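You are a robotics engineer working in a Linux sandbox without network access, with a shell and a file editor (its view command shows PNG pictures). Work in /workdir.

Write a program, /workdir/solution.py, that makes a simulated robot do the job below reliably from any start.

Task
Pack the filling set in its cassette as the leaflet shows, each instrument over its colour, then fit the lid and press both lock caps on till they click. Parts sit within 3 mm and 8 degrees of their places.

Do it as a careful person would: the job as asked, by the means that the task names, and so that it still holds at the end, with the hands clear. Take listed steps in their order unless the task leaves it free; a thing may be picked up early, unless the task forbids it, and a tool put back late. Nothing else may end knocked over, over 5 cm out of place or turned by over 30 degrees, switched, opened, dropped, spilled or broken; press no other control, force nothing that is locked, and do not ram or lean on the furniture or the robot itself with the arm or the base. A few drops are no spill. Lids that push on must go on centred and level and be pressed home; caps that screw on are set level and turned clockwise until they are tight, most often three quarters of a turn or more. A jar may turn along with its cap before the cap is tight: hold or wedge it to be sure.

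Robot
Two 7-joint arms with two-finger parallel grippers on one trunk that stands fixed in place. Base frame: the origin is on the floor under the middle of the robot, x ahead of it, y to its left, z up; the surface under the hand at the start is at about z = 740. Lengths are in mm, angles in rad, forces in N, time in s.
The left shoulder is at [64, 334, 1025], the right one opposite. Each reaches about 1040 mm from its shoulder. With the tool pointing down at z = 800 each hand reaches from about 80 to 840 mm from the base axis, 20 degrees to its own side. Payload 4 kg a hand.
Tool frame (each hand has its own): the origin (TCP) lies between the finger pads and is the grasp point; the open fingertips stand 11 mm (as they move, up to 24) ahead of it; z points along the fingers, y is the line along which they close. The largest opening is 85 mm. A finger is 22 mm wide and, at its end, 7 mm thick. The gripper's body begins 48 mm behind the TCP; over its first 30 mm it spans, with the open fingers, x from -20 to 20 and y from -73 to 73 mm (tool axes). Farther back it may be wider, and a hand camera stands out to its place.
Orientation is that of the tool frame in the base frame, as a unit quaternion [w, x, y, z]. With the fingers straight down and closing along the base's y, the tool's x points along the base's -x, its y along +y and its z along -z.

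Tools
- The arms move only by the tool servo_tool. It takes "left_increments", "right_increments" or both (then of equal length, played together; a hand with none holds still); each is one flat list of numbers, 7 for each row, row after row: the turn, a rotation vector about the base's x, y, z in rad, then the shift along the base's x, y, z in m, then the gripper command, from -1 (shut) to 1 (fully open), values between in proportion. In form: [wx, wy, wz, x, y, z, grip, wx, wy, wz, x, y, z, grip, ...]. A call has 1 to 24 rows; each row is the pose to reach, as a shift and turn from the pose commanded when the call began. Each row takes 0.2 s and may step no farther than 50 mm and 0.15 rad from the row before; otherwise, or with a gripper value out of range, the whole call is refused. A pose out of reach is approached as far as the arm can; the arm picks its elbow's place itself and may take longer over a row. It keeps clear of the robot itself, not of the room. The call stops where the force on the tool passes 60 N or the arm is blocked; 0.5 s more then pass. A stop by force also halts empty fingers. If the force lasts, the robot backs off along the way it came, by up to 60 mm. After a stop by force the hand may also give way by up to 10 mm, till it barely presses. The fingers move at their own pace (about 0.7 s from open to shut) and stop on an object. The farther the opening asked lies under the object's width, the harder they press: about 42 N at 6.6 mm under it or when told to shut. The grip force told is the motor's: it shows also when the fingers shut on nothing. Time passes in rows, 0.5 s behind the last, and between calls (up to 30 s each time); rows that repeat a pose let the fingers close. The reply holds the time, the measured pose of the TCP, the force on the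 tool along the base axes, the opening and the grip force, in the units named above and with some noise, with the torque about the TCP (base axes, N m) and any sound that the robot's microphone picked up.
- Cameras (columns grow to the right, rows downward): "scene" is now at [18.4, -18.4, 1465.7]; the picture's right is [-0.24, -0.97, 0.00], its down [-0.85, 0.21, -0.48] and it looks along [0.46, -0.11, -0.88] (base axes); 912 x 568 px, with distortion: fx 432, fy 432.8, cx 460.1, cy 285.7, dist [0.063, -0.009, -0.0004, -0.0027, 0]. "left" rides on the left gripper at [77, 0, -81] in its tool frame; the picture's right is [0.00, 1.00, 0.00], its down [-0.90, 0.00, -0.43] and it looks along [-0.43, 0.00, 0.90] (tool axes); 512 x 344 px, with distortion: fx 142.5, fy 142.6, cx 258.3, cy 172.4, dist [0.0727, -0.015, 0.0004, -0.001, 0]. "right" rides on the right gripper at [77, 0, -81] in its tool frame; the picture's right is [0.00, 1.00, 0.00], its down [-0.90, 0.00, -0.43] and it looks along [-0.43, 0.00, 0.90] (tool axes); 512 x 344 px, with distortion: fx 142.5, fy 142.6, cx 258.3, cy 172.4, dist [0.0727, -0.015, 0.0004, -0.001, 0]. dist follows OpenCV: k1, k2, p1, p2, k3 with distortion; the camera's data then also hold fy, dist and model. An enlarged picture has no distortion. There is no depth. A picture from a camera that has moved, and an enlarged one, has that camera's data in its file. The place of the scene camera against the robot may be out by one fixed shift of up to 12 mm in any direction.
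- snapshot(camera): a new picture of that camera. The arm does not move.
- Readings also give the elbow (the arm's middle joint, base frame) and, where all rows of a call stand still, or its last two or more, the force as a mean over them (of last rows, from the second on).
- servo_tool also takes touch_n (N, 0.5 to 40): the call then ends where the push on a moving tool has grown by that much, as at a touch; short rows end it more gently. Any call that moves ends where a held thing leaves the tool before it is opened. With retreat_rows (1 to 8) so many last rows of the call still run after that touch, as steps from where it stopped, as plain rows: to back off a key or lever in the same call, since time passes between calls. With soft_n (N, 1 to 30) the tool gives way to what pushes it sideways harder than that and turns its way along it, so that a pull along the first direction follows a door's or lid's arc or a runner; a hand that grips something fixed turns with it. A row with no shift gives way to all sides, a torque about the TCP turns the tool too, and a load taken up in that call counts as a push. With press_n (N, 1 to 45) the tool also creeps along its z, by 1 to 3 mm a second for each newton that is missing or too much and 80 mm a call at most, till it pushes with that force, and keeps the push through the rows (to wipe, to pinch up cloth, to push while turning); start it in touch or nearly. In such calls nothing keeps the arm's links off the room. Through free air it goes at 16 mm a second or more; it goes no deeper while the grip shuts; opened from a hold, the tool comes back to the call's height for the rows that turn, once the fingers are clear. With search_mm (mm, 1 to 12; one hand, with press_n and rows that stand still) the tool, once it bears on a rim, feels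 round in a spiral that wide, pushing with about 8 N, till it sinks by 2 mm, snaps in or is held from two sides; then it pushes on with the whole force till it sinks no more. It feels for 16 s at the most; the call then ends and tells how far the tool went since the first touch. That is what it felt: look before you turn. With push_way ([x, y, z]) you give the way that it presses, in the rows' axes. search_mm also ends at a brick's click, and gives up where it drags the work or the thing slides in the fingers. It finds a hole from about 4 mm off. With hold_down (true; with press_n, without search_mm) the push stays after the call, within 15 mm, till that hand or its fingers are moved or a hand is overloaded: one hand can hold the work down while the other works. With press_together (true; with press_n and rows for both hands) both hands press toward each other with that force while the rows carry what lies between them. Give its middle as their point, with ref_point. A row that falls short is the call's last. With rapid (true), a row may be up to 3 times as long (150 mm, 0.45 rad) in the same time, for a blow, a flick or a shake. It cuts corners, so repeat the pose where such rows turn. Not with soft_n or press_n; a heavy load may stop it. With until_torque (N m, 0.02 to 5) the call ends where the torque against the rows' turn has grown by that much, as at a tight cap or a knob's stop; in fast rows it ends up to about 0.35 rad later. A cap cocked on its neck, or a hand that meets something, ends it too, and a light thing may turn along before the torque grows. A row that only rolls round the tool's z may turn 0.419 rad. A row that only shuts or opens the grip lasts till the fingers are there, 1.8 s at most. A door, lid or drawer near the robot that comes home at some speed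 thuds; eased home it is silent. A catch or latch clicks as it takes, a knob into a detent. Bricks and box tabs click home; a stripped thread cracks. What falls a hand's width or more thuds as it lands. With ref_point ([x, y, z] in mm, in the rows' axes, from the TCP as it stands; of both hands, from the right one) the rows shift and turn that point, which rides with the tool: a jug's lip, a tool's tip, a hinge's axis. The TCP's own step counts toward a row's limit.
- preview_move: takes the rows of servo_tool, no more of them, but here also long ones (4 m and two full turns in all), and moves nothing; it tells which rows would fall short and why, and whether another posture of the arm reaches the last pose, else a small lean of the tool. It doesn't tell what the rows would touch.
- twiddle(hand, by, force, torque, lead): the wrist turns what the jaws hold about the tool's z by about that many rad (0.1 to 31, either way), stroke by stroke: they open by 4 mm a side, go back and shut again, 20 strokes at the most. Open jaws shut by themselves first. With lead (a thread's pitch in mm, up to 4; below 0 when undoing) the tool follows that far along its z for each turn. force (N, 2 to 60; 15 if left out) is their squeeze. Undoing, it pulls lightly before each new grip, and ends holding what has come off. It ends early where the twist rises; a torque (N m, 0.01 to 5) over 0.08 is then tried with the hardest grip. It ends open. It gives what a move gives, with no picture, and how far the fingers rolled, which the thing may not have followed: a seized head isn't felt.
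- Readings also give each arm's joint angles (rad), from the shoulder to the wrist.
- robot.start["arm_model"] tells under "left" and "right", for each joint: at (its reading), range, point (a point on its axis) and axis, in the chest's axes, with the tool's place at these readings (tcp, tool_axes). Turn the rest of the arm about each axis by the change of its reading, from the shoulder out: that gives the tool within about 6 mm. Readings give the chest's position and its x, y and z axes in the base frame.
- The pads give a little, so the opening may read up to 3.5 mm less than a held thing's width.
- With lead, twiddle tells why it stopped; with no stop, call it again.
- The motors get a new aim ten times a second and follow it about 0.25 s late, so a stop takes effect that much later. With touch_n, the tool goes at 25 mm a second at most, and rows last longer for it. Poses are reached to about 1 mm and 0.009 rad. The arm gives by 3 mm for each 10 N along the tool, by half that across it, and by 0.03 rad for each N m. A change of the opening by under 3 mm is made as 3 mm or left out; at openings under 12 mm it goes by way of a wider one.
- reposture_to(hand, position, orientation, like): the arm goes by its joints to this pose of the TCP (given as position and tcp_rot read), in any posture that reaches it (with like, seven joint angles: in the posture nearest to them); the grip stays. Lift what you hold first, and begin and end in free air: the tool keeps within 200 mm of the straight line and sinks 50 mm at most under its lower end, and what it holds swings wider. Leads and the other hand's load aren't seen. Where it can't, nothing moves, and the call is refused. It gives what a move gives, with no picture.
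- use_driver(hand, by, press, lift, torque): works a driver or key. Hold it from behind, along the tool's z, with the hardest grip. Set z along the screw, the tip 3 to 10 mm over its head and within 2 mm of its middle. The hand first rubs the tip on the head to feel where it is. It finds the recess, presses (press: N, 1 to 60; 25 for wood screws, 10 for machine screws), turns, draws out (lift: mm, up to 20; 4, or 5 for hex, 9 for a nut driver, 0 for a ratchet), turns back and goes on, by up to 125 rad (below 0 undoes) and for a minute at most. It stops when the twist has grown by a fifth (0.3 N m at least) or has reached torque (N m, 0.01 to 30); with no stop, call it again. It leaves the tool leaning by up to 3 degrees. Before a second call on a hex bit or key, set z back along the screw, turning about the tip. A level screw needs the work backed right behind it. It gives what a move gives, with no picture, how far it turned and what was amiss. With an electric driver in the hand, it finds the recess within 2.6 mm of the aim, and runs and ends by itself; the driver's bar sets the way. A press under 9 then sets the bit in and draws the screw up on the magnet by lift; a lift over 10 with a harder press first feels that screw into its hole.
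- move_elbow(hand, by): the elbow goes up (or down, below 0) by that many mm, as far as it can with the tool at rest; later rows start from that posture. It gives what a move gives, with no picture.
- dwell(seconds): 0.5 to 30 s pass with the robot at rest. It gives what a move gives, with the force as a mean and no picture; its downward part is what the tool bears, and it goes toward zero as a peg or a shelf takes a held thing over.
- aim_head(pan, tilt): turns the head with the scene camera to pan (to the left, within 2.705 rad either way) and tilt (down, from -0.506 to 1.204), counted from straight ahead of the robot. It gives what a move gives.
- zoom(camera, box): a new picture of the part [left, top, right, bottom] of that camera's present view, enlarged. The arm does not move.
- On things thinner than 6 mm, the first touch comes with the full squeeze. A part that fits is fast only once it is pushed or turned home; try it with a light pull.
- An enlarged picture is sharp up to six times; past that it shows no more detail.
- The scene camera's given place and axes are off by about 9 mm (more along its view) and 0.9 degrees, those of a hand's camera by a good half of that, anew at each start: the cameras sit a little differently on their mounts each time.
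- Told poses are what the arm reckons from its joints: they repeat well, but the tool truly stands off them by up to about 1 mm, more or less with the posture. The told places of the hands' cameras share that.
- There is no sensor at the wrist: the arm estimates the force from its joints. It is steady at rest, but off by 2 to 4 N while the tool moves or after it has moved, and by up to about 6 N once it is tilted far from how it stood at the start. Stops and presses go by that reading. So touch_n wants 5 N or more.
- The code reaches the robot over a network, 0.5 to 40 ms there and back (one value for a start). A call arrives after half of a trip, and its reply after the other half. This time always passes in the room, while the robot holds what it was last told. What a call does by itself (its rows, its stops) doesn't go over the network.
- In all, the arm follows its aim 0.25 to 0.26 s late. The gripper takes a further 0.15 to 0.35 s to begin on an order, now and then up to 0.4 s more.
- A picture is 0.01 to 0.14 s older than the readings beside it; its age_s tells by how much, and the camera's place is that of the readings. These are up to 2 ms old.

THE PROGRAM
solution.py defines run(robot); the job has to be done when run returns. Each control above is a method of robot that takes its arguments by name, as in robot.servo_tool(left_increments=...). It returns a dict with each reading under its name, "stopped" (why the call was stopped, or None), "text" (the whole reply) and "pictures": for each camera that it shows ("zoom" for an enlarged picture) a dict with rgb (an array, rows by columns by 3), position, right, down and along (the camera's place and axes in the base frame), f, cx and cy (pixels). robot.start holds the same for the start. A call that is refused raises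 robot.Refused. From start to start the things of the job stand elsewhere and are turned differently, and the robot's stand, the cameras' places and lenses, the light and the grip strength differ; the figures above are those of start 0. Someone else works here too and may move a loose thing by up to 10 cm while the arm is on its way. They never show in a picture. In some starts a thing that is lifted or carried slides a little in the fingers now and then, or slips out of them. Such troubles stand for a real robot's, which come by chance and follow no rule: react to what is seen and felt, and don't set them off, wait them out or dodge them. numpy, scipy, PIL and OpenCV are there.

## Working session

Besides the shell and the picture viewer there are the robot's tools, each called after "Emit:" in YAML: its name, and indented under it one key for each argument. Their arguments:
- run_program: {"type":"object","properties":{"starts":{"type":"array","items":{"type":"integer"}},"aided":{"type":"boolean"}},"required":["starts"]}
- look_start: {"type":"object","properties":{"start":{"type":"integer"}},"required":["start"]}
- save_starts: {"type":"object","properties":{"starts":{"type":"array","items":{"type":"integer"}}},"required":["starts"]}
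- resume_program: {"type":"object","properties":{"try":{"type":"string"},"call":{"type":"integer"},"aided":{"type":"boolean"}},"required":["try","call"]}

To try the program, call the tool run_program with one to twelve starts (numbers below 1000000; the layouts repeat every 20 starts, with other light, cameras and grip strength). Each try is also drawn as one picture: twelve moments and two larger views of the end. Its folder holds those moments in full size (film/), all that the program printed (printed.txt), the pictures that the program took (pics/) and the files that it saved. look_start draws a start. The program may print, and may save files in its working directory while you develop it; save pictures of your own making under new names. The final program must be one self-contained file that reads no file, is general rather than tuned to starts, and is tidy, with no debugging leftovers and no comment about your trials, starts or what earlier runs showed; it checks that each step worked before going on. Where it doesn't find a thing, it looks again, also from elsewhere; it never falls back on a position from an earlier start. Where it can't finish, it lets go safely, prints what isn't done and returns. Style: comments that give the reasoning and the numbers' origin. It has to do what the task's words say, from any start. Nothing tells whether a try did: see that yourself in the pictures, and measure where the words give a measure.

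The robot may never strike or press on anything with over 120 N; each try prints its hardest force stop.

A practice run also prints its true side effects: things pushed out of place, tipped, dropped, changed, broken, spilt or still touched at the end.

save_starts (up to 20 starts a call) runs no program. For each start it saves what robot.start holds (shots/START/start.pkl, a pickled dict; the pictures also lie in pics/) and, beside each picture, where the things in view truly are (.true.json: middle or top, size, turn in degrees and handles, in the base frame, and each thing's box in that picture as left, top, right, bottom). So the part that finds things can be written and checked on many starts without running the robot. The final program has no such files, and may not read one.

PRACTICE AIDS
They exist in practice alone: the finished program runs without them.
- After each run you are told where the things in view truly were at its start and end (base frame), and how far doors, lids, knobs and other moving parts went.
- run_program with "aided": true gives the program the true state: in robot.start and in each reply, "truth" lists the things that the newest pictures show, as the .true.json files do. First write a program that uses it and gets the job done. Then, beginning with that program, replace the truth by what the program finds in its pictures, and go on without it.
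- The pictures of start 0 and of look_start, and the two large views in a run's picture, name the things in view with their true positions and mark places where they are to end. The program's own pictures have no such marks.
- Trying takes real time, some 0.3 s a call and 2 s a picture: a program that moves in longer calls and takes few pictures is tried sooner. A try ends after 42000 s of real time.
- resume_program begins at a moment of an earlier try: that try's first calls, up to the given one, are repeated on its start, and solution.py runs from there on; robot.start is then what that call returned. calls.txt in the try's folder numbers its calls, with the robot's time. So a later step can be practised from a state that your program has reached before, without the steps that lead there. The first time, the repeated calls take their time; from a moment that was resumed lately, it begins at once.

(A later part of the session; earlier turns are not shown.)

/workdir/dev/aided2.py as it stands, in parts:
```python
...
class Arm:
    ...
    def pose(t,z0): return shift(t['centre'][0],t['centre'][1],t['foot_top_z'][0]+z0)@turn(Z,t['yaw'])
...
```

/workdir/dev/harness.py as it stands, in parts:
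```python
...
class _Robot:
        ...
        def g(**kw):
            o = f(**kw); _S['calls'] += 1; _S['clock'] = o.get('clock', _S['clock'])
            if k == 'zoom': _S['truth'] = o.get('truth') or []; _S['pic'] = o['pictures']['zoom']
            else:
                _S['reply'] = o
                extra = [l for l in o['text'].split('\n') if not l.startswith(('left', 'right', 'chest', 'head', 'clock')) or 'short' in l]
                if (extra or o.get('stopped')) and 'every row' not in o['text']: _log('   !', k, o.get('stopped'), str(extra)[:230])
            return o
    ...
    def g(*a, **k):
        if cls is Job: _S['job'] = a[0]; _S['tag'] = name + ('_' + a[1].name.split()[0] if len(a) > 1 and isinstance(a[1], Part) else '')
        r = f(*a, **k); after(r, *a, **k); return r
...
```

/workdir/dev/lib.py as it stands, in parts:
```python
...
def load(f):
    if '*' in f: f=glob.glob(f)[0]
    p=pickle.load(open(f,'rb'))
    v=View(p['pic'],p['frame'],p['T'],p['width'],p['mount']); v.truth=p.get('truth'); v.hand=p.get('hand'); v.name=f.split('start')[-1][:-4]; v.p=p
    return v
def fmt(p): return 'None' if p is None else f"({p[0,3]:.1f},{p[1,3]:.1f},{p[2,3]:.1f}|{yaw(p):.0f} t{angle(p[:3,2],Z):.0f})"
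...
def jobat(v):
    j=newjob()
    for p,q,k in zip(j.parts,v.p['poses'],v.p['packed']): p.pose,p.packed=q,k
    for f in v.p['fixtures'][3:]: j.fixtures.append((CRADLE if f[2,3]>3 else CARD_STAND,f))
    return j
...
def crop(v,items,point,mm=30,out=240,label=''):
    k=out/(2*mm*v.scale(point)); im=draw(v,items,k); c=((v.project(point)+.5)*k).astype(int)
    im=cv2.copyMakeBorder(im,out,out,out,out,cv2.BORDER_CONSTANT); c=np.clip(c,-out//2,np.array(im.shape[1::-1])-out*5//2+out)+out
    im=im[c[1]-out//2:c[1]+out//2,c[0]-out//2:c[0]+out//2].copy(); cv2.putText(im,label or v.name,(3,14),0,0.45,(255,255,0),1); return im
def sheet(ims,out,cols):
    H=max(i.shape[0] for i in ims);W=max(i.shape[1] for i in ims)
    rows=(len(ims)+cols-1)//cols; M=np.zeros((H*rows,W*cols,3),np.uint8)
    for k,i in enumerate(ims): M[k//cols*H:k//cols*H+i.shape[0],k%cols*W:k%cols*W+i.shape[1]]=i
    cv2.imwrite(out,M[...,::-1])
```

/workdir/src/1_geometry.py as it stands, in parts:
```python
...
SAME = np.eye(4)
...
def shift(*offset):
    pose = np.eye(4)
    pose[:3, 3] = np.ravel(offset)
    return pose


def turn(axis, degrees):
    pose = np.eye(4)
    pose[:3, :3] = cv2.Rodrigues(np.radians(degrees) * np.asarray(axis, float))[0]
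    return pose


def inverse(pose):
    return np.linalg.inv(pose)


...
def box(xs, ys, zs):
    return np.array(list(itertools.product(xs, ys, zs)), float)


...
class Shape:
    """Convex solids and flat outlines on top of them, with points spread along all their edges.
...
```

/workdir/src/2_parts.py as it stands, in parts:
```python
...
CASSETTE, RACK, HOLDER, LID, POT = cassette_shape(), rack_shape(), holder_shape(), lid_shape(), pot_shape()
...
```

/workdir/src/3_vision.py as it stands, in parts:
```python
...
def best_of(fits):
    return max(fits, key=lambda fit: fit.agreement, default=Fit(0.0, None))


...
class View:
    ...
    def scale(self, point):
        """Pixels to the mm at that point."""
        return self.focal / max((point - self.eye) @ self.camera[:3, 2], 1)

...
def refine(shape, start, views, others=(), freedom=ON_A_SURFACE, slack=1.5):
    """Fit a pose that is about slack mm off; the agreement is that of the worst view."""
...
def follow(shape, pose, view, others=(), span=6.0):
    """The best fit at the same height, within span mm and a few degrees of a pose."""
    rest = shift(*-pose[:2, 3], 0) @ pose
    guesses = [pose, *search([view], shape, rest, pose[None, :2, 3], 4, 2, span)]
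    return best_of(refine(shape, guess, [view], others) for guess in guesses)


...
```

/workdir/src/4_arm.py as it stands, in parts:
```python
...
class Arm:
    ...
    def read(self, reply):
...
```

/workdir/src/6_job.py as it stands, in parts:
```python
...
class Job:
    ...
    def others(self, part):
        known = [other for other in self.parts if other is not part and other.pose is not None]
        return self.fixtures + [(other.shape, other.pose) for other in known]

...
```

Emit:
run_program:
  starts: [61,63,68,74,77,79]
  aided: true

```text
start 61: the program ran to its end; ended at 658 s after 533 calls; force stops 0; side effects: none; picture: runs/014_start61/film.png
truly, at the start (base frame, mm): small bur holder middle [320.0, 125.0, 762.0], turned 171.0 degrees; small steel pot middle [243.0, 4.0, 756.0], turned 150.0 degrees; indicator card middle [291.0, -100.0, 762.0], turned -90.0 degrees; notched rack middle [338.0, 20.0, 759.0], turned 0.0 degrees; notched rack middle [288.0, 20.0, 759.0], turned 0.0 degrees; red handled mirror middle [361.0, -291.0, 763.0], turned -90.0 degrees; orange handled probe middle [451.0, -290.0, 763.0], turned -90.0 degrees; yellow handled probe middle [540.0, -289.0, 763.0], turned -90.0 degrees; green handled excavator middle [316.0, -277.0, 763.0], turned -90.0 degrees; blue handled plugger middle [496.0, -277.0, 763.0], turned -90.0 degrees; purple handled burnisher middle [406.0, -277.0, 763.0], turned -90.0 degrees; slotted steel lid middle [470.0, 264.0, 760.0], turned -92.0 degrees; lock cap middle [287.0, 264.0, 757.0], turned -105.0 degrees; lock cap middle [281.0, 174.0, 757.0], turned 37.0 degrees; filling set cassette middle [474.0, -35.0, 771.0], turned -90.0 degrees; leaflet middle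 [702.0, -39.0, 873.0], turned -91.0 degrees
truly, at the end (base frame, mm): small bur holder middle [320.0, 125.0, 762.0], turned 171.0 degrees; small steel pot middle [242.0, 4.0, 756.0], turned 150.0 degrees; indicator card middle [553.0, -36.0, 773.0], turned -91.0 degrees; notched rack middle [459.0, -76.0, 762.0], turned -90.0 degrees; notched rack middle [460.0, 8.0, 762.0], turned -90.0 degrees; red handled mirror middle [400.0, -48.0, 766.0], turned -90.0 degrees; orange handled probe middle [423.0, -47.0, 766.0], turned -90.0 degrees; yellow handled probe middle [446.0, -47.0, 766.0], turned -90.0 degrees; green handled excavator middle [471.0, -35.0, 766.0], turned -90.0 degrees; blue handled plugger middle [495.0, -35.0, 766.0], turned -90.0 degrees; purple handled burnisher middle [519.0, -35.0, 766.0], turned -90.0 degrees; slotted steel lid middle [470.0, 264.0, 760.0], turned -92.0 degrees; lock cap middle [287.0, 264.0, 757.0], turned -105.0 degrees; lock cap middle [281.0, 174.0, 757.0], turned 37.0 degrees; orange t-shirt middle [725.0, 370.0, 779.0], its own corners (two of the hem, then the upper outer ends) [[644.0, 375.0, 746.0], [720.0, 393.0, 745.0], [741.0, 272.0, 745.0], [664.0, 443.0, 747.0]], the middle of its top edge [817.0, 318.0, 746.0], 17% lying open; linen tub middle [716.0, 360.0, 782.0], turned -90.0 degrees
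Stopped: the card can't be gripped where it lies
Not done: card, pot, bur holder, lid, lock cap, lock cap

start 63: the program ran to its end; ended at 837 s after 755 calls; force stops 0; side effects: none; picture: runs/014_start63/film.png
truly, at the start (base frame, mm): small bur holder middle [402.0, -169.0, 762.0], turned 95.0 degrees; small steel pot middle [308.0, -272.0, 762.0], turned 30.0 degrees; indicator card middle [341.0, -150.0, 762.0], turned -90.0 degrees; notched rack middle [388.0, -30.0, 759.0], turned 0.0 degrees; notched rack middle [348.0, 11.0, 759.0], turned -8.0 degrees; red handled mirror middle [411.0, -341.0, 763.0], turned -90.0 degrees; orange handled probe middle [501.0, -340.0, 763.0], turned -90.0 degrees; yellow handled probe middle [590.0, -339.0, 763.0], turned -90.0 degrees; green handled excavator middle [366.0, -327.0, 763.0], turned -90.0 degrees; blue handled plugger middle [546.0, -327.0, 763.0], turned -90.0 degrees; purple handled burnisher middle [456.0, -327.0, 763.0], turned -90.0 degrees; slotted steel lid middle [499.0, 153.0, 760.0], turned 0.0 degrees; lock cap middle [338.0, 185.0, 757.0], turned -90.0 degrees; lock cap middle [340.0, 144.0, 757.0], turned 26.0 degrees; filling set cassette middle [524.0, -85.0, 771.0], turned -90.0 degrees; leaflet middle [754.0, -87.0, 873.0], turned -89.0 degrees
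truly, at the end (base frame, mm): small bur holder middle [602.0, -28.0, 765.0], turned 90.0 degrees; small steel pot middle [602.0, -148.0, 765.0], turned -90.0 degrees; indicator card middle [601.0, -90.0, 765.0], turned -91.0 degrees; notched rack middle [510.0, -126.0, 762.0], turned -90.0 degrees; notched rack middle [509.0, -42.0, 762.0], turned -90.0 degrees; red handled mirror middle [450.0, -99.0, 766.0], turned -89.0 degrees; orange handled probe middle [474.0, -98.0, 766.0], turned -89.0 degrees; yellow handled probe middle [496.0, -97.0, 766.0], turned -89.0 degrees; green handled excavator middle [521.0, -86.0, 766.0], turned -89.0 degrees; blue handled plugger middle [546.0, -85.0, 766.0], turned -89.0 degrees; purple handled burnisher middle [569.0, -85.0, 766.0], turned -89.0 degrees; slotted steel lid middle [524.0, -84.0, 790.0], turned 90.0 degrees; lock cap middle [524.0, 26.0, 791.0], turned -120.0 degrees; lock cap middle [525.0, -196.0, 791.0], turned -3.0 degrees; orange t-shirt middle [775.0, 320.0, 779.0], its own corners (two of the hem, then the upper outer ends) [[694.0, 325.0, 746.0], [770.0, 343.0, 745.0], [791.0, 222.0, 745.0], [714.0, 393.0, 747.0]], the middle of its top edge [867.0, 268.0, 746.0], 17% lying open; linen tub middle [766.0, 310.0, 782.0], turned -90.0 degrees
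The set is packed and locked.

start 68: the program ran to its end; ended at 862 s after 766 calls; force stops 0; side effects: none; picture: runs/014_start68/film.png
truly, at the start (base frame, mm): small bur holder middle [375.0, -157.0, 762.0], turned -135.0 degrees; small steel pot middle [293.0, -153.0, 756.0], turned -33.0 degrees; indicator card middle [341.0, -150.0, 762.0], turned -90.0 degrees; notched rack middle [388.0, -30.0, 759.0], turned 0.0 degrees; notched rack middle [338.0, -30.0, 759.0], turned 0.0 degrees; red handled mirror middle [411.0, -341.0, 763.0], turned -90.0 degrees; orange handled probe middle [501.0, -340.0, 763.0], turned -90.0 degrees; yellow handled probe middle [590.0, -339.0, 763.0], turned -90.0 degrees; green handled excavator middle [366.0, -327.0, 763.0], turned -90.0 degrees; blue handled plugger middle [546.0, -327.0, 763.0], turned -90.0 degrees; purple handled burnisher middle [456.0, -327.0, 763.0], turned -90.0 degrees; slotted steel lid middle [499.0, 153.0, 760.0], turned 0.0 degrees; lock cap middle [341.0, 171.0, 757.0], turned 101.0 degrees; lock cap middle [351.0, 122.0, 757.0], turned -63.0 degrees; filling set cassette middle [524.0, -85.0, 771.0], turned -90.0 degrees; leaflet middle [751.0, -69.0, 873.0], turned -88.0 degrees
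truly, at the end (base frame, mm): small bur holder middle [375.0, -157.0, 762.0], turned -135.0 degrees; small steel pot middle [293.0, -153.0, 756.0], turned -32.0 degrees; indicator card middle [350.0, -147.0, 763.0], turned -96.0 degrees; notched rack middle [509.0, -42.0, 762.0], turned -90.0 degrees; notched rack middle [509.0, -126.0, 762.0], turned -90.0 degrees; red handled mirror middle [449.0, -99.0, 766.0], turned -90.0 degrees; orange handled probe middle [473.0, -98.0, 766.0], turned -90.0 degrees; yellow handled probe middle [496.0, -97.0, 766.0], turned -90.0 degrees; green handled excavator middle [521.0, -85.0, 766.0], turned -90.0 degrees; blue handled plugger middle [545.0, -85.0, 766.0], turned -90.0 degrees; purple handled burnisher middle [569.0, -85.0, 766.0], turned -90.0 degrees; slotted steel lid middle [499.0, 153.0, 760.0], turned 0.0 degrees; lock cap middle [341.0, 171.0, 757.0], turned 101.0 degrees; lock cap middle [351.0, 122.0, 757.0], turned -63.0 degrees; orange t-shirt middle [775.0, 320.0, 779.0], its own corners (two of the hem, then the upper outer ends) [[694.0, 325.0, 746.0], [770.0, 343.0, 745.0], [791.0, 222.0, 745.0], [714.0, 393.0, 747.0]], the middle of its top edge [867.0, 268.0, 746.0], 17% lying open; linen tub middle [766.0, 310.0, 782.0], turned -90.0 degrees
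Stopped: the card can't be gripped where it lies
Not done: card, pot, bur holder, lid, lock cap, lock cap

start 74: the program ran to its end; ended at 702 s after 567 calls; force stops 0; side effects: none; picture: runs/014_start74/film.png
truly, at the start (base frame, mm): small bur holder middle [425.0, -53.0, 762.0], turned -5.0 degrees; small steel pot middle [317.0, -135.0, 751.0], turned 82.0 degrees; indicator card middle [391.0, -50.0, 762.0], turned -90.0 degrees; notched rack middle [438.0, 70.0, 759.0], turned 0.0 degrees; notched rack middle [388.0, 70.0, 759.0], turned 0.0 degrees; red handled mirror middle [461.0, -241.0, 763.0], turned -90.0 degrees; orange handled probe middle [551.0, -240.0, 763.0], turned -90.0 degrees; yellow handled probe middle [640.0, -240.0, 763.0], turned -90.0 degrees; green handled excavator middle [416.0, -227.0, 763.0], turned -90.0 degrees; blue handled plugger middle [596.0, -227.0, 763.0], turned -90.0 degrees; purple handled burnisher middle [506.0, -227.0, 763.0], turned -90.0 degrees; slotted steel lid middle [549.0, 253.0, 760.0], turned 0.0 degrees; lock cap middle [405.0, 268.0, 757.0], turned 89.0 degrees; lock cap middle [392.0, 183.0, 757.0], turned 47.0 degrees; filling set cassette middle [574.0, 15.0, 771.0], turned -90.0 degrees; work board middle [516.0, 15.0, 751.0], turned -90.0 degrees
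truly, at the end (base frame, mm): small bur holder middle [425.0, -53.0, 762.0], turned -5.0 degrees; small steel pot middle [317.0, -135.0, 751.0], turned 82.0 degrees; indicator card middle [656.0, 11.0, 761.0], turned -90.0 degrees; notched rack middle [560.0, 57.0, 762.0], turned -90.0 degrees; notched rack middle [559.0, -27.0, 762.0], turned -90.0 degrees; red handled mirror middle [499.0, 1.0, 766.0], turned -91.0 degrees; orange handled probe middle [523.0, 3.0, 766.0], turned -91.0 degrees; yellow handled probe middle [546.0, 3.0, 766.0], turned -91.0 degrees; green handled excavator middle [571.0, 14.0, 766.0], turned -90.0 degrees; blue handled plugger middle [595.0, 14.0, 766.0], turned -91.0 degrees; purple handled burnisher middle [619.0, 15.0, 766.0], turned -91.0 degrees; slotted steel lid middle [549.0, 253.0, 760.0], turned 0.0 degrees; lock cap middle [405.0, 268.0, 757.0], turned 89.0 degrees; lock cap middle [392.0, 183.0, 757.0], turned 47.0 degrees; orange t-shirt middle [825.0, 420.0, 779.0], its own corners (two of the hem, then the upper outer ends) [[744.0, 425.0, 746.0], [820.0, 443.0, 745.0], [841.0, 322.0, 745.0], [764.0, 493.0, 747.0]], the middle of its top edge [917.0, 367.0, 746.0], 17% lying open; linen tub middle [816.0, 410.0, 782.0], turned -90.0 degrees
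Stopped: the card can't be gripped where it lies
Not done: card, pot, bur holder, lid, lock cap, lock cap

start 77: the program ran to its end; ended at 225 s after 114 calls; force stops 0; side effects: none; picture: runs/014_start77/film.png
truly, at the start (base frame, mm): small bur holder middle [444.0, -139.0, 762.0], turned 11.0 degrees; small steel pot middle [325.0, 10.0, 751.0], turned 87.0 degrees; indicator card middle [391.0, -100.0, 762.0], turned -90.0 degrees; notched rack middle [438.0, 20.0, 759.0], turned 0.0 degrees; notched rack middle [388.0, 20.0, 759.0], turned 0.0 degrees; red handled mirror middle [461.0, -291.0, 763.0], turned -90.0 degrees; orange handled probe middle [551.0, -290.0, 763.0], turned -90.0 degrees; yellow handled probe middle [640.0, -289.0, 763.0], turned -90.0 degrees; green handled excavator middle [416.0, -277.0, 763.0], turned -90.0 degrees; blue handled plugger middle [596.0, -277.0, 763.0], turned -90.0 degrees; purple handled burnisher middle [506.0, -277.0, 763.0], turned -90.0 degrees; slotted steel lid middle [549.0, 203.0, 760.0], turned 0.0 degrees; lock cap middle [401.0, 248.0, 757.0], turned -26.0 degrees; lock cap middle [402.0, 149.0, 757.0], turned 36.0 degrees; work board middle [516.0, -35.0, 751.0], turned -90.0 degrees; filling set cassette middle [574.0, -35.0, 771.0], turned -90.0 degrees
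truly, at the end (base frame, mm): small bur holder middle [444.0, -139.0, 762.0], turned 11.0 degrees; small steel pot middle [325.0, 10.0, 751.0], turned 87.0 degrees; indicator card middle [391.0, -100.0, 762.0], turned -90.0 degrees; notched rack middle [438.0, 20.0, 759.0], turned 0.0 degrees; notched rack middle [388.0, 20.0, 759.0], turned 0.0 degrees; red handled mirror middle [461.0, -291.0, 763.0], turned -90.0 degrees; orange handled probe middle [551.0, -290.0, 763.0], turned -90.0 degrees; yellow handled probe middle [640.0, -289.0, 763.0], turned -90.0 degrees; green handled excavator middle [416.0, -277.0, 763.0], turned -90.0 degrees; blue handled plugger middle [596.0, -277.0, 763.0], turned -90.0 degrees; purple handled burnisher middle [506.0, -277.0, 763.0], turned -90.0 degrees; slotted steel lid middle [549.0, 203.0, 760.0], turned 0.0 degrees; lock cap middle [401.0, 248.0, 757.0], turned -26.0 degrees; lock cap middle [402.0, 149.0, 757.0], turned 36.0 degrees; orange t-shirt middle [825.0, 370.0, 779.0], its own corners (two of the hem, then the upper outer ends) [[744.0, 375.0, 746.0], [820.0, 393.0, 745.0], [841.0, 272.0, 745.0], [764.0, 443.0, 747.0]], the middle of its top edge [917.0, 318.0, 746.0], 17% lying open; linen tub middle [816.0, 360.0, 782.0], turned -90.0 degrees
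Stopped: the pot is not to be seen
Not done: notched rack, notched rack, red instrument, orange instrument, yellow instrument, green instrument, blue instrument, purple instrument, card, pot, bur holder, lid, lock cap, lock cap

start 79: the program ran to its end; ended at 569 s after 489 calls; force stops 0; side effects: none; picture: runs/014_start79/film.png
truly, at the start (base frame, mm): small bur holder middle [541.0, -100.0, 762.0], turned -90.0 degrees; small steel pot middle [653.0, -189.0, 762.0], turned 66.0 degrees; indicator card middle [491.0, -100.0, 762.0], turned -90.0 degrees; notched rack middle [538.0, 20.0, 759.0], turned 0.0 degrees; notched rack middle [488.0, 20.0, 759.0], turned 0.0 degrees; red handled mirror middle [561.0, -291.0, 763.0], turned -90.0 degrees; orange handled probe middle [651.0, -290.0, 763.0], turned -90.0 degrees; yellow handled probe middle [740.0, -289.0, 763.0], turned -90.0 degrees; green handled excavator middle [516.0, -277.0, 763.0], turned -90.0 degrees; blue handled plugger middle [696.0, -277.0, 763.0], turned -90.0 degrees; purple handled burnisher middle [606.0, -277.0, 763.0], turned -90.0 degrees; slotted steel lid middle [646.0, 226.0, 760.0], turned 179.0 degrees; lock cap middle [490.0, 257.0, 757.0], turned -130.0 degrees; lock cap middle [479.0, 184.0, 757.0], turned -136.0 degrees; work board middle [616.0, -35.0, 751.0], turned -90.0 degrees; filling set cassette middle [674.0, -35.0, 771.0], turned -90.0 degrees
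truly, at the end (base frame, mm): small bur holder middle [541.0, -100.0, 762.0], turned -90.0 degrees; small steel pot middle [653.0, -189.0, 762.0], turned 66.0 degrees; indicator card middle [751.0, -40.0, 769.0], turned -90.0 degrees; notched rack middle [659.0, 7.0, 762.0], turned -90.0 degrees; notched rack middle [659.0, -77.0, 762.0], turned -90.0 degrees; red handled mirror middle [599.0, -49.0, 766.0], turned -90.0 degrees; orange handled probe middle [624.0, -49.0, 766.0], turned -90.0 degrees; yellow handled probe middle [646.0, -48.0, 766.0], turned -90.0 degrees; green handled excavator middle [671.0, -35.0, 766.0], turned -90.0 degrees; blue handled plugger middle [695.0, -35.0, 766.0], turned -90.0 degrees; purple handled burnisher middle [719.0, -34.0, 766.0], turned -89.0 degrees; slotted steel lid middle [646.0, 226.0, 760.0], turned 179.0 degrees; lock cap middle [490.0, 257.0, 757.0], turned -130.0 degrees; lock cap middle [479.0, 184.0, 757.0], turned -136.0 degrees
Stopped: the card can't be gripped where it lies
Not done: card, pot, bur holder, lid, lock cap, lock cap
```

```bash
cd /workdir && for s in 61 74 79; do echo == $s; grep -A60 "plan card" runs/014_start$s/log.txt | grep -v "spot\|  true\|inspect" | cut -c14-150 | sed 's/ lag .* F / F /' | head -19; done; for s in 63 68; do echo == $s; grep -A60 "plan card" runs/014_start$s/log.txt | grep  "inhand\|held\|feel\|FAIL\|plan\|FIND" | cut -c14-150 | sed 's/ lag .* F / F /' | head -10; done
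```

```text
== 61
 plan card right (-183.0,-64.9,0.0|-90.1 t0) (77.0,-5.7,2.5|-90.0 t0) w 1.8 lean 0 0
    follow #71 0.83 (-183.0,-64.9,0.0|-90.1 t0) -> (-182.5,-66.6,0.0|-89.9 t0)
    follow #72 0.85 (-182.5,-66.6,0.0|-89.9 t0) -> (-182.3,-66.4,0.0|-90.1 t0)
    grip 0 1.6 34.7
    follow #73 0.80 (0.0,0.0,0.0|-0.0 t0) -> (-0.0,0.3,0.0|0.0 t0)
      inhand 0.38 [0.0, -0.7, 0.0, 1.0, 0.0, 0.1] slid 0.68 [1.7, -0.3, -3.4, 1.2, -2.0, 4.6]
      held (76.8,-5.7,59.7|-90.1 t0) [76.8 -5.7 71.7] 1.6 [([78, -5, 71], -90.0, 1)]
    feel 8.71 off [0.63 0.06] F [-0.9, 0.9, 4.7] w 1.6
    feel 8.61 off [0.23 0.17] F [-0.5, 0.6, 3.2] w 1.6
    feel 8.81 off [-0.07  0.16] F [-0.8, 0.7, 3.0] w 1.6
    feel 8.61 off [0.14 0.06] F [-1.8, 0.6, 6.2] w 1.6
    feel 8.71 off [ 0.33 -0.14] F [-0.1, -0.6, 3.6] w 1.6
    feel 8.61 off [0.24 0.27] F [-1.8, 0.2, 4.7] w 1.6
    feel 8.91 off [-0.06 -0.14] F [-1.4, 0.8, 3.9] w 1.6
    feel 8.71 off [0.53 0.47] F [-2.5, 1.2, 4.3] w 1.6
    feel 8.81 off [ 0.63 -0.24] F [-1.4, -0.8, 3.9] w 1.6
    feel 8.71 off [0.23 0.07] F [-0.7, 0.9, 4.0] w 1.6
    feel 8.71 off [-0.07  0.26] F [0.0, 1.6, 3.9] w 1.6
    feel 8.41 off [ 0.04 -0.23] F [-1.0, 1.1, 2.3] w 1.6
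== 74
 plan card right (-183.3,-64.8,0.0|-90.1 t0) (77.0,-5.7,2.5|-90.0 t0) w 1.8 lean 0 0
    follow #74 0.84 (-183.3,-64.8,0.0|-90.1 t0) -> (-182.5,-66.3,0.0|-89.6 t0)
    follow #75 0.81 (-182.5,-66.3,0.0|-89.6 t0) -> (-182.2,-66.2,0.0|-89.5 t0)
    grip 0 1.5 13.6
    follow #76 0.80 (0.0,0.0,0.0|-0.0 t0) -> (0.3,-0.0,0.0|0.0 t0)
      inhand 0.43 [-0.3, -0.3, -0.0, -2.8, 0.1, 1.9] slid 0.76 [-9.0, -0.8, 4.3, -4.0, 20.2, 1.9]
      held (76.7,-5.6,59.8|-90.1 t0) [76.7 -5.6 71.8] 1.5 [([77, -6, 72], -90.0, 1)]
    feel 7.97 off [ 0.12 -0.  ] F [-2.3, 1.3, 3.0] w 1.5
    feel 8.17 off [0.02 0.  ] F [-2.4, 0.9, 2.4] w 1.5
    feel 7.97 off [0.62 0.19] F [0.0, 0.5, 4.1] w 1.5
    feel 7.97 off [0.23 0.1 ] F [-1.0, 0.4, 2.1] w 1.5
    feel 8.17 off [0.31 0.3 ] F [-2.3, 1.7, 3.1] w 1.5
    feel 7.97 off [ 0.53 -0.2 ] F [-1.9, 1.8, 2.4] w 1.5
    feel 8.17 off [ 0.13 -0.11] F [-0.4, 1.4, 3.8] w 1.5
    feel 8.07 off [0.61 0.3 ] F [-3.0, 2.5, 2.0] w 1.5
    feel 7.97 off [ 0.21 -0.01] F [-1.8, 0.4, 3.7] w 1.5
    feel 7.87 off [ 0.42 -0.09] F [-1.2, -0.4, 4.5] w 1.5
    feel 7.97 off [ 0.42 -0.11] F [-2.6, 1.3, 4.4] w 1.5
    feel 7.97 off [-0.07 -0.09] F [-2.1, 0.5, 2.8] w 1.5
== 79
 plan card right (-183.2,-65.2,0.0|-90.0 t0) (77.0,-5.7,2.5|-90.0 t0) w 1.8 lean 20 20
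    follow #54 0.72 (-183.2,-65.2,0.0|-90.0 t0) -> (-182.4,-65.3,0.0|-89.9 t0)
    follow #55 0.73 (-182.4,-65.3,0.0|-89.9 t0) -> (-182.2,-65.4,0.0|-90.0 t0)
    grip 0 1.6 28.0
    follow #56 0.75 (0.0,0.0,0.0|-0.0 t0) -> (0.0,-0.2,0.0|-0.1 t0)
      inhand 0.69 [-0.1, -0.5, -0.0, -1.5, -0.0, 0.8] slid 0.75 [2.5, 0.8, -4.3, 3.4, -0.5, -5.2]
      held (77.1,-5.4,59.8|-90.0 t0) [77.  -5.4 71.8] 1.6 [([76, -5, 72], -90.0, 0)]
    feel 8.43 off [ 0.07 -0.  ] F [0.4, -1.1, 4.8] w 1.6
    feel 8.53 off [ 0.17 -0.  ] F [0.6, -1.8, 3.8] w 1.6
    feel 8.53 off [-0.03 -0.  ] F [1.1, -1.1, 3.1] w 1.6
    feel 8.53 off [-0.03 -0.  ] F [1.0, -1.1, 3.9] w 1.6
    feel 8.33 off [0.27 0.3 ] F [0.4, -1.9, 3.2] w 1.6
    feel 8.63 off [ 0.17 -0.3 ] F [2.0, 0.2, 3.9] w 1.6
    feel 8.43 off [-0.03  0.3 ] F [0.7, -1.1, 3.7] w 1.6
    feel 8.63 off [0.27 0.5 ] F [0.2, -1.1, 4.6] w 1.6
    feel 8.63 off [0.37 0.1 ] F [0.9, -1.3, 6.6] w 1.6
    feel 8.53 off [0.47 0.1 ] F [-0.2, -0.3, 5.4] w 1.6
    feel 8.53 off [ 0.47 -0.2 ] F [1.3, -1.0, 4.3] w 1.6
    feel 8.43 off [0.07 0.2 ] F [1.4, -1.1, 3.9] w 1.6
== 63
 plan card right (-182.8,-65.0,0.0|-90.0 t0) (77.0,-5.7,2.5|-90.0 t0) w 1.8 lean 0 0
      inhand 0.52 [-0.4, 1.0, -0.0, 1.0, 0.7, -0.9] slid 0.60 [3.9, 1.1, 3.0, 1.3, -6.6, -1.8]
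      held (76.7,-6.4,59.6|-90.5 t0) [76.7 -6.5 71.6] 1.7 [([78, -6, 72], -90.0, 1)]
    feel 8.77 off [0.01 0.17] F [-0.6, -1.7, 5.3] w 1.7
    feel 8.57 off [0.11 0.36] F [0.2, -0.5, 3.6] w 1.7
    feel 8.77 off [ 0.4  -0.03] F [0.6, -0.4, 2.6] w 1.7
    feel 8.47 off [-0.2   0.27] F [0.1, -0.9, 3.4] w 1.7
    feel 8.77 off [-0.09  0.07] F [-0.8, -1.7, 3.9] w 1.7
    feel 8.67 off [0.9  0.06] F [-0.1, -2.0, 4.1] w 1.7
    feel 8.17 off [0.2  0.47] F [0.3, -0.8, 4.1] w 1.7
== 68
 plan card right (-183.2,-65.0,0.0|-90.3 t0) (77.0,-5.7,2.5|-90.0 t0) w 1.8 lean 0 0
      inhand 0.36 [0.1, 0.8, 0.0, -1.7, -0.0, -3.6] slid 0.31 [-11.5, 1.0, -3.5, 0.1, 5.6, -0.8]
      held (77.0,-6.0,59.9|-89.9 t0) [77.  -6.  71.9] 1.6 [([77, -6, 72], -90.0, 1)]
    feel 8.80 off [0.84 0.18] F [-0.9, -1.6, 6.5] w 1.6
    feel 8.90 off [ 0.84 -0.32] F [-0.3, -1.9, 7.0] w 1.6
    feel 8.80 off [-0.27  0.77] F [-0.5, -1.8, 5.9] w 1.6
    feel 8.90 off [0.44 0.08] F [0.1, -1.8, 7.2] w 1.6
    feel 8.50 off [0.43 0.08] F [0.0, -2.5, 5.1] w 1.6
    feel 8.60 off [0.34 0.08] F [0.0, -1.7, 4.8] w 1.6
    feel 8.80 off [0.94 0.28] F [-1.6, -2.7, 7.1] w 1.6
```

```bash
cd /workdir && sed -n '/plan card/,/packed card/p' runs/014_start63/log.txt | grep "inhand\|held\|feel\|FAIL\|plan\|FIND\|follow" | cut -c14-130 | sed 's/ off .*//' | awk '/feel/{printf "%s ",$2; next}{print}' ; sed -n '/plan card/,/packed card/p' runs/013_start72/log.txt | grep "held\|feel\|FAIL\|plan\|FIND\|follow" | cut -c14-130 | sed 's/ off .*//' | awk '/feel/{printf "%s ",$2; next}{print}'
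cat > dev/t_a.py <<'EOF'
exec(open('/workdir/dev/lib.py').read())
ims=[]
seat=shift(77,-5.7,2.5)@turn(Z,-90)
for f in sorted(glob.glob('runs/014_start61/*_calibrate.pkl'))[4:8]+sorted(glob.glob('runs/014_start61/*_refit_no*.pkl'))[:1]+sorted(glob.glob('runs/014_start61/*_refit_pu*.pkl'))+sorted(glob.glob('runs/014_start61/*_refit_ca*.pkl'))[:1]+sorted(glob.glob('runs/014_start61/*_sight_ca*.pkl'))[1:2]:
    v=load(f); ims.append(crop(v,[],np.array([77,-5.7,6]) if 'sight' not in f else np.array([-183,-65,12.]),32,360))
sheet(ims,'pics/a.png',4)
EOF
OMP_NUM_THREADS=1 python dev/t_a.py
```

```text
 plan card right (-182.8,-65.0,0.0|-90.0 t0) (77.0,-5.7,2.5|-90.0 t0) w 1.8 lean 0 0
    follow #53 0.86 (-182.8,-65.0,0.0|-90.0 t0) -> (-182.9,-64.9,0.0|-90.1 t0)
    follow #54 0.86 (-182.9,-64.9,0.0|-90.1 t0) -> (-182.7,-64.8,0.0|-90.1 t0)
    follow #55 0.80 (0.0,0.0,0.0|-0.0 t0) -> (-0.1,0.3,0.0|0.2 t0)
      inhand 0.52 [-0.4, 1.0, -0.0, 1.0, 0.7, -0.9] slid 0.60 [3.9, 1.1, 3.0, 1.3, -6.6, -1.8]
      held (76.7,-6.4,59.6|-90.5 t0) [76.7 -6.5 71.6] 1.7 [([78, -6, 72], -90.0, 1)]
8.77 8.57 8.77 8.47 8.77 8.67 8.17 8.67 8.47 8.57 8.57 8.47 8.37 8.37 8.47  LOWER FAILED card 1.7
7.62 7.42 7.72 7.62 7.62 7.52 7.52 7.42 7.72 7.62 7.52 7.42 7.52 7.42 7.32  LOWER FAILED card 1.7
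 FIND card (-184.5,-67.8,0.0|-84.3 t0) [([-183, -66, 16], -90.0, 13)]
 plan card right (-184.5,-67.8,0.0|-84.3 t0) (77.0,-5.7,2.5|-90.0 t0) w 1.8 lean 0 0
    follow #58 0.56 (-184.5,-67.8,0.0|-84.3 t0) -> (-183.9,-67.5,0.0|-86.6 t0)
    follow #59 0.77 (-183.9,-67.5,0.0|-86.6 t0) -> (-183.2,-67.1,0.0|-90.1 t0)
    follow #60 0.82 (0.0,0.0,0.0|-0.0 t0) -> (-0.1,0.0,0.0|-0.0 t0)
      inhand 0.47 [0.1, 1.3, 0.0, -0.0, -0.0, -1.3] slid 0.71 [-1.6, 1.0, 3.2, -0.0, 3.8, -0.6]
      held (77.4,-6.0,59.5|-89.8 t0) [77.4 -6.  71.5] 1.7 [([78, -3, 75], -90.0, 13)]
1.71     follow #61 0.81 (77.0,-5.7,2.5|-90.0 t0) -> (77.4,-6.1,2.5|-91.1 t0)
 plan card right (-183.5,-64.9,0.0|-90.3 t0) (77.0,-5.7,2.5|-90.0 t0) w 1.8 lean 0 0
    follow #60 0.64 (-183.5,-64.9,0.0|-90.3 t0) -> (-181.9,-66.2,0.0|-89.6 t0)
    follow #61 0.63 (-181.9,-66.2,0.0|-89.6 t0) -> (-181.9,-66.4,0.0|-89.6 t0)
    follow #62 0.71 (0.0,0.0,0.0|-0.0 t0) -> (0.0,-0.4,0.0|-0.0 t0)
      held (77.3,-5.2,59.3|-89.8 t0) 1.5 [([76, -4, 72], -90.0, 1)]
8.32 8.32 8.52 8.62 8.32 8.62 8.42 8.22 8.32  LOWER FAILED card 1.5
7.92 -0.08  FIND card (-182.1,-65.2,0.0|-90.1 t0) [([-183, -64, 12], -90.0, 0)]
 plan card right (-182.1,-65.2,0.0|-90.1 t0) (77.0,-5.7,2.5|-90.0 t0) w 1.8 lean 0 0
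    follow #71 0.73 (-182.1,-65.2,0.0|-90.1 t0) -> (-181.6,-65.5,0.0|-89.7 t0)
    follow #72 0.72 (-181.6,-65.5,0.0|-89.7 t0) -> (-181.8,-65.5,0.0|-89.7 t0)
    follow #73 0.72 (0.0,0.0,0.0|-0.0 t0) -> (-0.0,0.2,0.0|0.0 t0)
      held (77.3,-5.9,59.6|-89.8 t0) 1.5 [([76, -6, 72], -90.0, 1)]
8.62 0.52     follow #74 0.53 (77.0,-5.7,2.5|-90.0 t0) -> (77.5,-6.1,2.5|-90.3 t0)
```

View /workdir/pics/a.png

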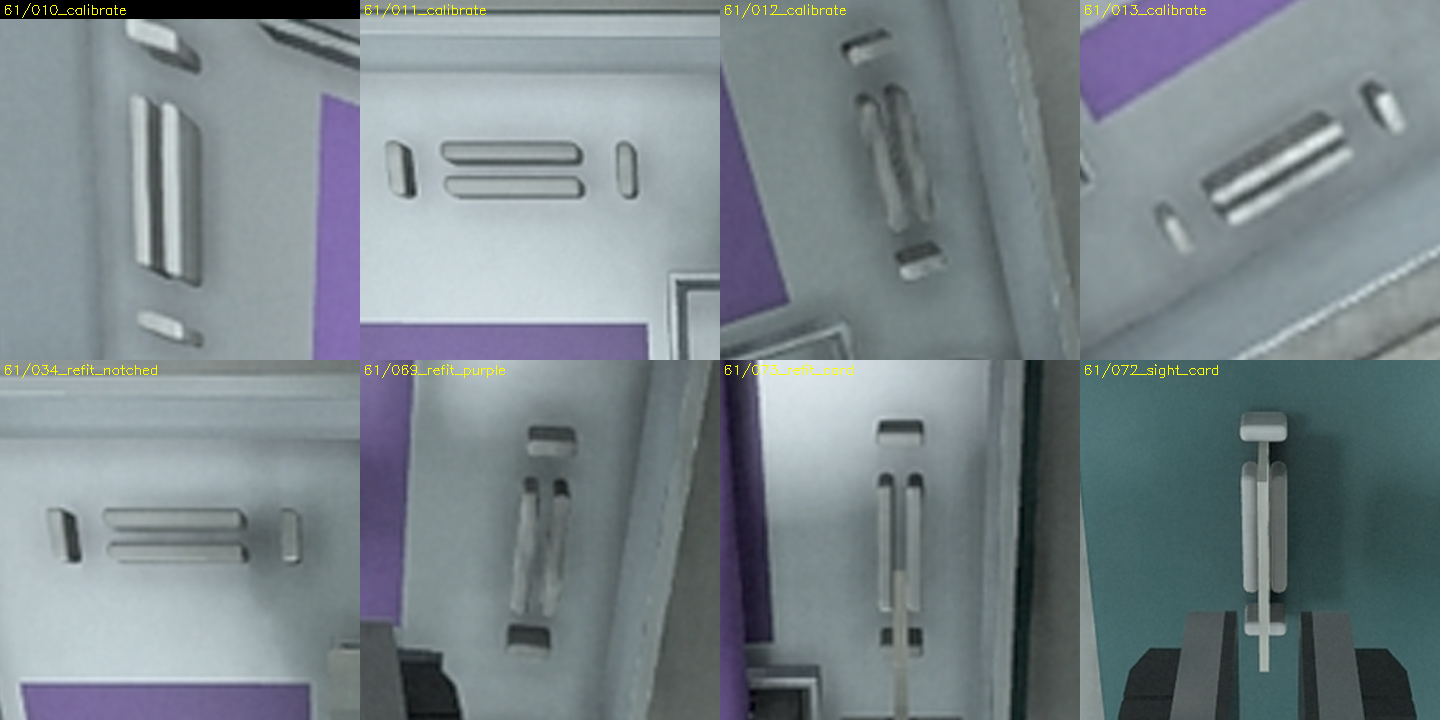

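```bash
cd /workdir && cat > dev/t_a.py <<'EOF'
exec(open('/workdir/dev/lib.py').read())
def stand(gap,w,L,post,t,h):
    return Shape([box((-L,L),(s*gap,s*(gap+w)),(0,h)) for s in(1,-1)]+[box((s*post,s*(post+t)),(-gap-w,gap+w),(0,h)) for s in (1,-1)],pitch=1.5)
seat=shift(77,-5.7,2.5)@turn(Z,-90)
vs=[]
for s in (61,63,68,74,79):
    for f in sorted(glob.glob(f'runs/014_start{s}/*_refit_no*.pkl'))+sorted(glob.glob(f'runs/014_start{s}/*_refit_pu*.pkl'))+sorted(glob.glob(f'runs/014_start{s}/*_refit_ca*.pkl'))[:1]:
        v=load(f); j=jobat(v); o=[(p.shape,p.pose) for p in j.parts if p.packed]
        c=follow(CASSETTE,SAME,v,o,4).pose; vs.append((v,c,o+[(CASSETTE,c)]))
def score(par):
    sh=stand(*par); r=[(refine(sh,c@seat,[v],o,slack=1),c) for v,c,o in vs]
    return np.mean([f.agreement for f,c in r]),np.array([[*(inverse(c)@f.pose)[:2,3],f.agreement] for f,c in r])
par=np.array([1.2,3,12,18.4,3,8.]); best=score(par)[0]
for it in range(2):
    for k in range(6):
        for d in (1,-1):
            while True:
                q=par.copy(); q[k]+=d*(0.4 if k in(2,5) else 0.15); s=score(q)[0]
                if s>best: par,best=q,s
                else: break
print(par,best); r=score(par)[1]; print(r[r[:,2]>.5].mean(0),r[r[:,2]>.5].std(0),(r[:,2]>.5).sum())
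cards=[]
for s in (61,63,68,74,79):
    for f in sorted(glob.glob(f'runs/014_start{s}/*_sight_ca*.pkl'))[:2]:
        v=load(f); j=jobat(v); cards.append((v,j.parts[8].pose))
sh=stand(*par)
for th,h in ((.9,24),(.75,24),(.65,24),(.75,24.5),(.75,23.5)):
    C=Shape([box((-18,18),(-th,th),(0,h))],pitch=2); o=[]
    for v,q in cards:
        f=follow(C,q,v,[]); g=refine(sh,f.pose,[v],[(C,f.pose)]); o.append([f.agreement,g.agreement,*(inverse(g.pose)@f.pose)[:2,3],g.pose[1,3]])
    o=np.array(o); print(th,h,o.mean(0),o[:,2])
print(o[:,4])
EOF
OMP_NUM_THREADS=1 python dev/t_a.py; grep "pot\|inspect" runs/014_start77/log.txt | cut -c14-140 | tail -22
```

```text
[ 1.5  2.4 11.2 18.7  2.4  7.6] 0.5927342109374953
[77.06 -6.02  0.6 ] [0.28 0.16 0.05] 20
0.9 24 [  0.76   0.61   0.04   0.07 -65.54] [ 0.14  0.18  0.05  0.03  0.04 -0.05 -0.08 -0.01 -0.02  0.06]
0.75 24 [  0.71   0.6    0.03   0.13 -65.54] [ 0.13  0.19  0.03  0.02  0.12 -0.04 -0.08 -0.03 -0.05  0.01]
0.65 24 [  0.62   0.59   0.03   0.05 -65.54] [ 0.13  0.19  0.04  0.02  0.12 -0.04 -0.08 -0.04 -0.04 -0.05]
0.75 24.5 [  0.72   0.6   -0.18   0.13 -65.52] [-0.17 -0.19 -0.17 -0.18 -0.19 -0.27 -0.28 -0.23 -0.05 -0.05]
0.75 23.5 [  0.71   0.6    0.25   0.14 -65.54] [ 0.4   0.47  0.29  0.26  0.3   0.26  0.2   0.26 -0.04  0.05]
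[-66.41 -66.17 -64.78 -64.66 -65.17 -65.21 -66.2  -66.07 -65.3  -65.4 ]
    spot #17 card ['0.77(-183.4,-64.7,0.0|-89.9 t0)', '0.40(106.2,-156.1,-10.0|-91.4 t0)']
    spot #17 card ['0.45(-61.6,-262.1,3.5|-84.5 t14)', '0.43(-107.2,-224.6,0.0|-90.3 t0)']
    spot #17 pot ['0.36(-172.0,185.3,5.8|-48.7 t32)', '0.33(-262.5,45.3,1.0|-1.8 t90)']
    spot #17 pot ['0.34(-166.8,185.3,0.0|16.8 t0)', '0.31(-174.0,283.1,5.8|-13.4 t32)']
    spot #17 pot ['0.34(-99.2,-265.7,11.0|3.4 t90)', '0.25(-112.8,-318.5,5.8|69.0 t32)']
    spot #17 lock cap ['0.66(-172.1,183.8,0.0|2.1 t0)', '0.35(-244.2,49.3,-1.0|-95.6 t90)']
    spot #17 lock cap ['0.72(-172.5,183.0,0.0|7.7 t0)', '0.69(-173.4,282.3,0.0|1.6 t0)']
    spot #17 lock cap ['0.36(97.3,-117.5,-1.0|-5.7 t90)', '0.34(96.5,-161.7,-1.0|-2.1 t90)']
    spot #17 lock cap ['0.38(96.8,-178.4,-1.0|6.9 t90)', '0.33(97.1,-162.8,-1.0|4.4 t90)']
    spot #17 lock cap ['0.35(-244.2,49.3,-1.0|-95.6 t90)', '0.30(-259.9,46.1,-10.0|2.6 t0)']
    spot #17 lock cap ['0.69(-173.4,282.3,0.0|1.6 t0)', '0.29(102.7,163.9,-1.0|-8.0 t90)']
    spot #17 lock cap ['0.36(97.3,-117.5,-1.0|-5.7 t90)', '0.34(96.5,-161.7,-1.0|-2.1 t90)']
    spot #17 lock cap ['0.38(96.8,-178.4,-1.0|6.9 t90)', '0.33(97.1,-162.8,-1.0|4.4 t90)']
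 inspect [-167.1   179.69    0.  ] () left
 inspect [-70. 250.   0.] () left
 inspect [-70.  70.   0.] () left
    spot #23 pot ['0.40(-173.0,184.2,5.8|-52.5 t32)', '0.35(-262.7,45.1,1.8|-1.1 t90)']
 inspect [-168.47  178.23   17.78] (np.float64(42.06135435222376),) left
 inspect [-248.62   44.8     1.87] (np.float64(42.06135435222376),) left
    spot #27 pot ['0.35(-249.6,44.6,-10.0|-3.4 t0)', '0.27(-251.4,46.4,-0.6|-92.6 t89)']
 inspect [-70. -70.   0.] () right
 inspect [ -70. -250.    0.] () right
```

```bash
cd /workdir && cat > dev/t_a.py <<'EOF'
exec(open('/workdir/dev/lib.py').read())
ims=[]
for s,ns,c,a in ((77,(6,7,26,27),(-249,45),180),(74,(14,15,18,19,20,21),(-257,-150),178)):
  for n in ns:
    try: v=load(f'runs/014_start{s}/{n:03d}_insp*.pkl')
    except: continue
    j=jobat(v); pot=j.parts[9]
    pose=shift(c[0]+12,c[1],1)@turn(Z,a)@turn(Y,90)
    f=best_of(refine(POT,shift(dx,0,0)@pose,[v],j.others(pot),slack=1.5) for dx in(-1,0,1)); print(s,n,round(f.agreement,2),fmt(f.pose),v.eye,round(v.scale(pose[:3,3]),1))
    ims.append(crop(v,[(POT,f.pose)] if n%2 else [],np.array([*c,1.]),26,300))
sheet(ims,'pics/a.png',4)
EOF
OMP_NUM_THREADS=1 python dev/t_a.py; grep "pot\|inspect" runs/014_start74/log.txt | cut -c14-140 | grep -v "cap\|card\|survey"| head -12
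```

```text
77 6 0.4 (-237.1,44.3,1.0|177 t90) [-104.96   21.34  269.21] 1.1
77 7 0.51 (-237.2,44.2,1.0|177 t90) [-44.73  80.97 268.04] 1.0
77 26 0.54 (-236.7,44.0,1.0|178 t90) [-271.69    7.2   191.33] 3.1
77 27 0.6 (-237.5,44.0,1.0|177 t90) [-235.06   44.04  190.73] 3.4
74 14 0.56 (-245.8,-150.7,1.0|177 t90) [-102.64  -19.1   275.54] 0.9
74 15 0.52 (-245.7,-150.5,1.0|176 t90) [-42.95 -78.94 274.62] 0.9
74 18 0.0 (-246.0,-150.0,1.0|178 t90) [-159.96  104.65  277.31] 2.0
74 19 0.0 (-246.0,-150.0,1.0|178 t90) [-99.26 165.06 277.51] 2.2
74 20 0.0 (-246.0,-150.0,1.0|178 t90) [-201.26   83.65  199.31] 7.5
74 21 0.0 (-246.0,-150.0,1.0|178 t90) [-163.66  120.25  199.31] 9.4
 inspect [-70.  70.   0.] () left
 inspect [-70. 250.   0.] () left
 inspect [-70. -70.   0.] () right
 inspect [ -70. -250.    0.] () right
    spot #17 red instrument ['0.40(-113.5,-217.2,13.0|-89.9 t0)', '0.32(-115.6,-238.0,4.5|-90.6 t0)']
    spot #17 red instrument ['0.90(-112.9,-242.1,13.0|-90.1 t0)', '0.60(-112.9,-257.3,13.0|-89.9 t0)']
    spot #17 orange instrument ['0.86(-23.2,-242.1,13.0|-90.0 t0)', '0.62(-23.3,-227.5,13.0|-90.0 t0)']
    spot #17 orange instrument ['0.90(-22.9,-241.7,13.0|-90.0 t0)', '0.69(-22.9,-224.8,13.0|-90.0 t0)']
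    spot #17 yellow instrument ['0.85(66.8,-242.2,13.0|-89.9 t0)', '0.62(66.8,-225.6,13.0|-90.2 t0)']
    spot #17 yellow instrument ['0.89(67.1,-241.6,13.0|-89.9 t0)', '0.73(67.0,-259.4,13.0|-90.1 t0)']
    spot #17 green instrument ['0.63(-158.9,-242.0,13.0|-90.0 t0)', '0.58(-162.4,-249.9,4.5|-91.9 t0)']
    spot #17 green instrument ['0.63(-158.2,-240.9,13.0|-90.1 t0)', '0.54(-158.2,-261.0,13.0|-90.1 t0)']
```

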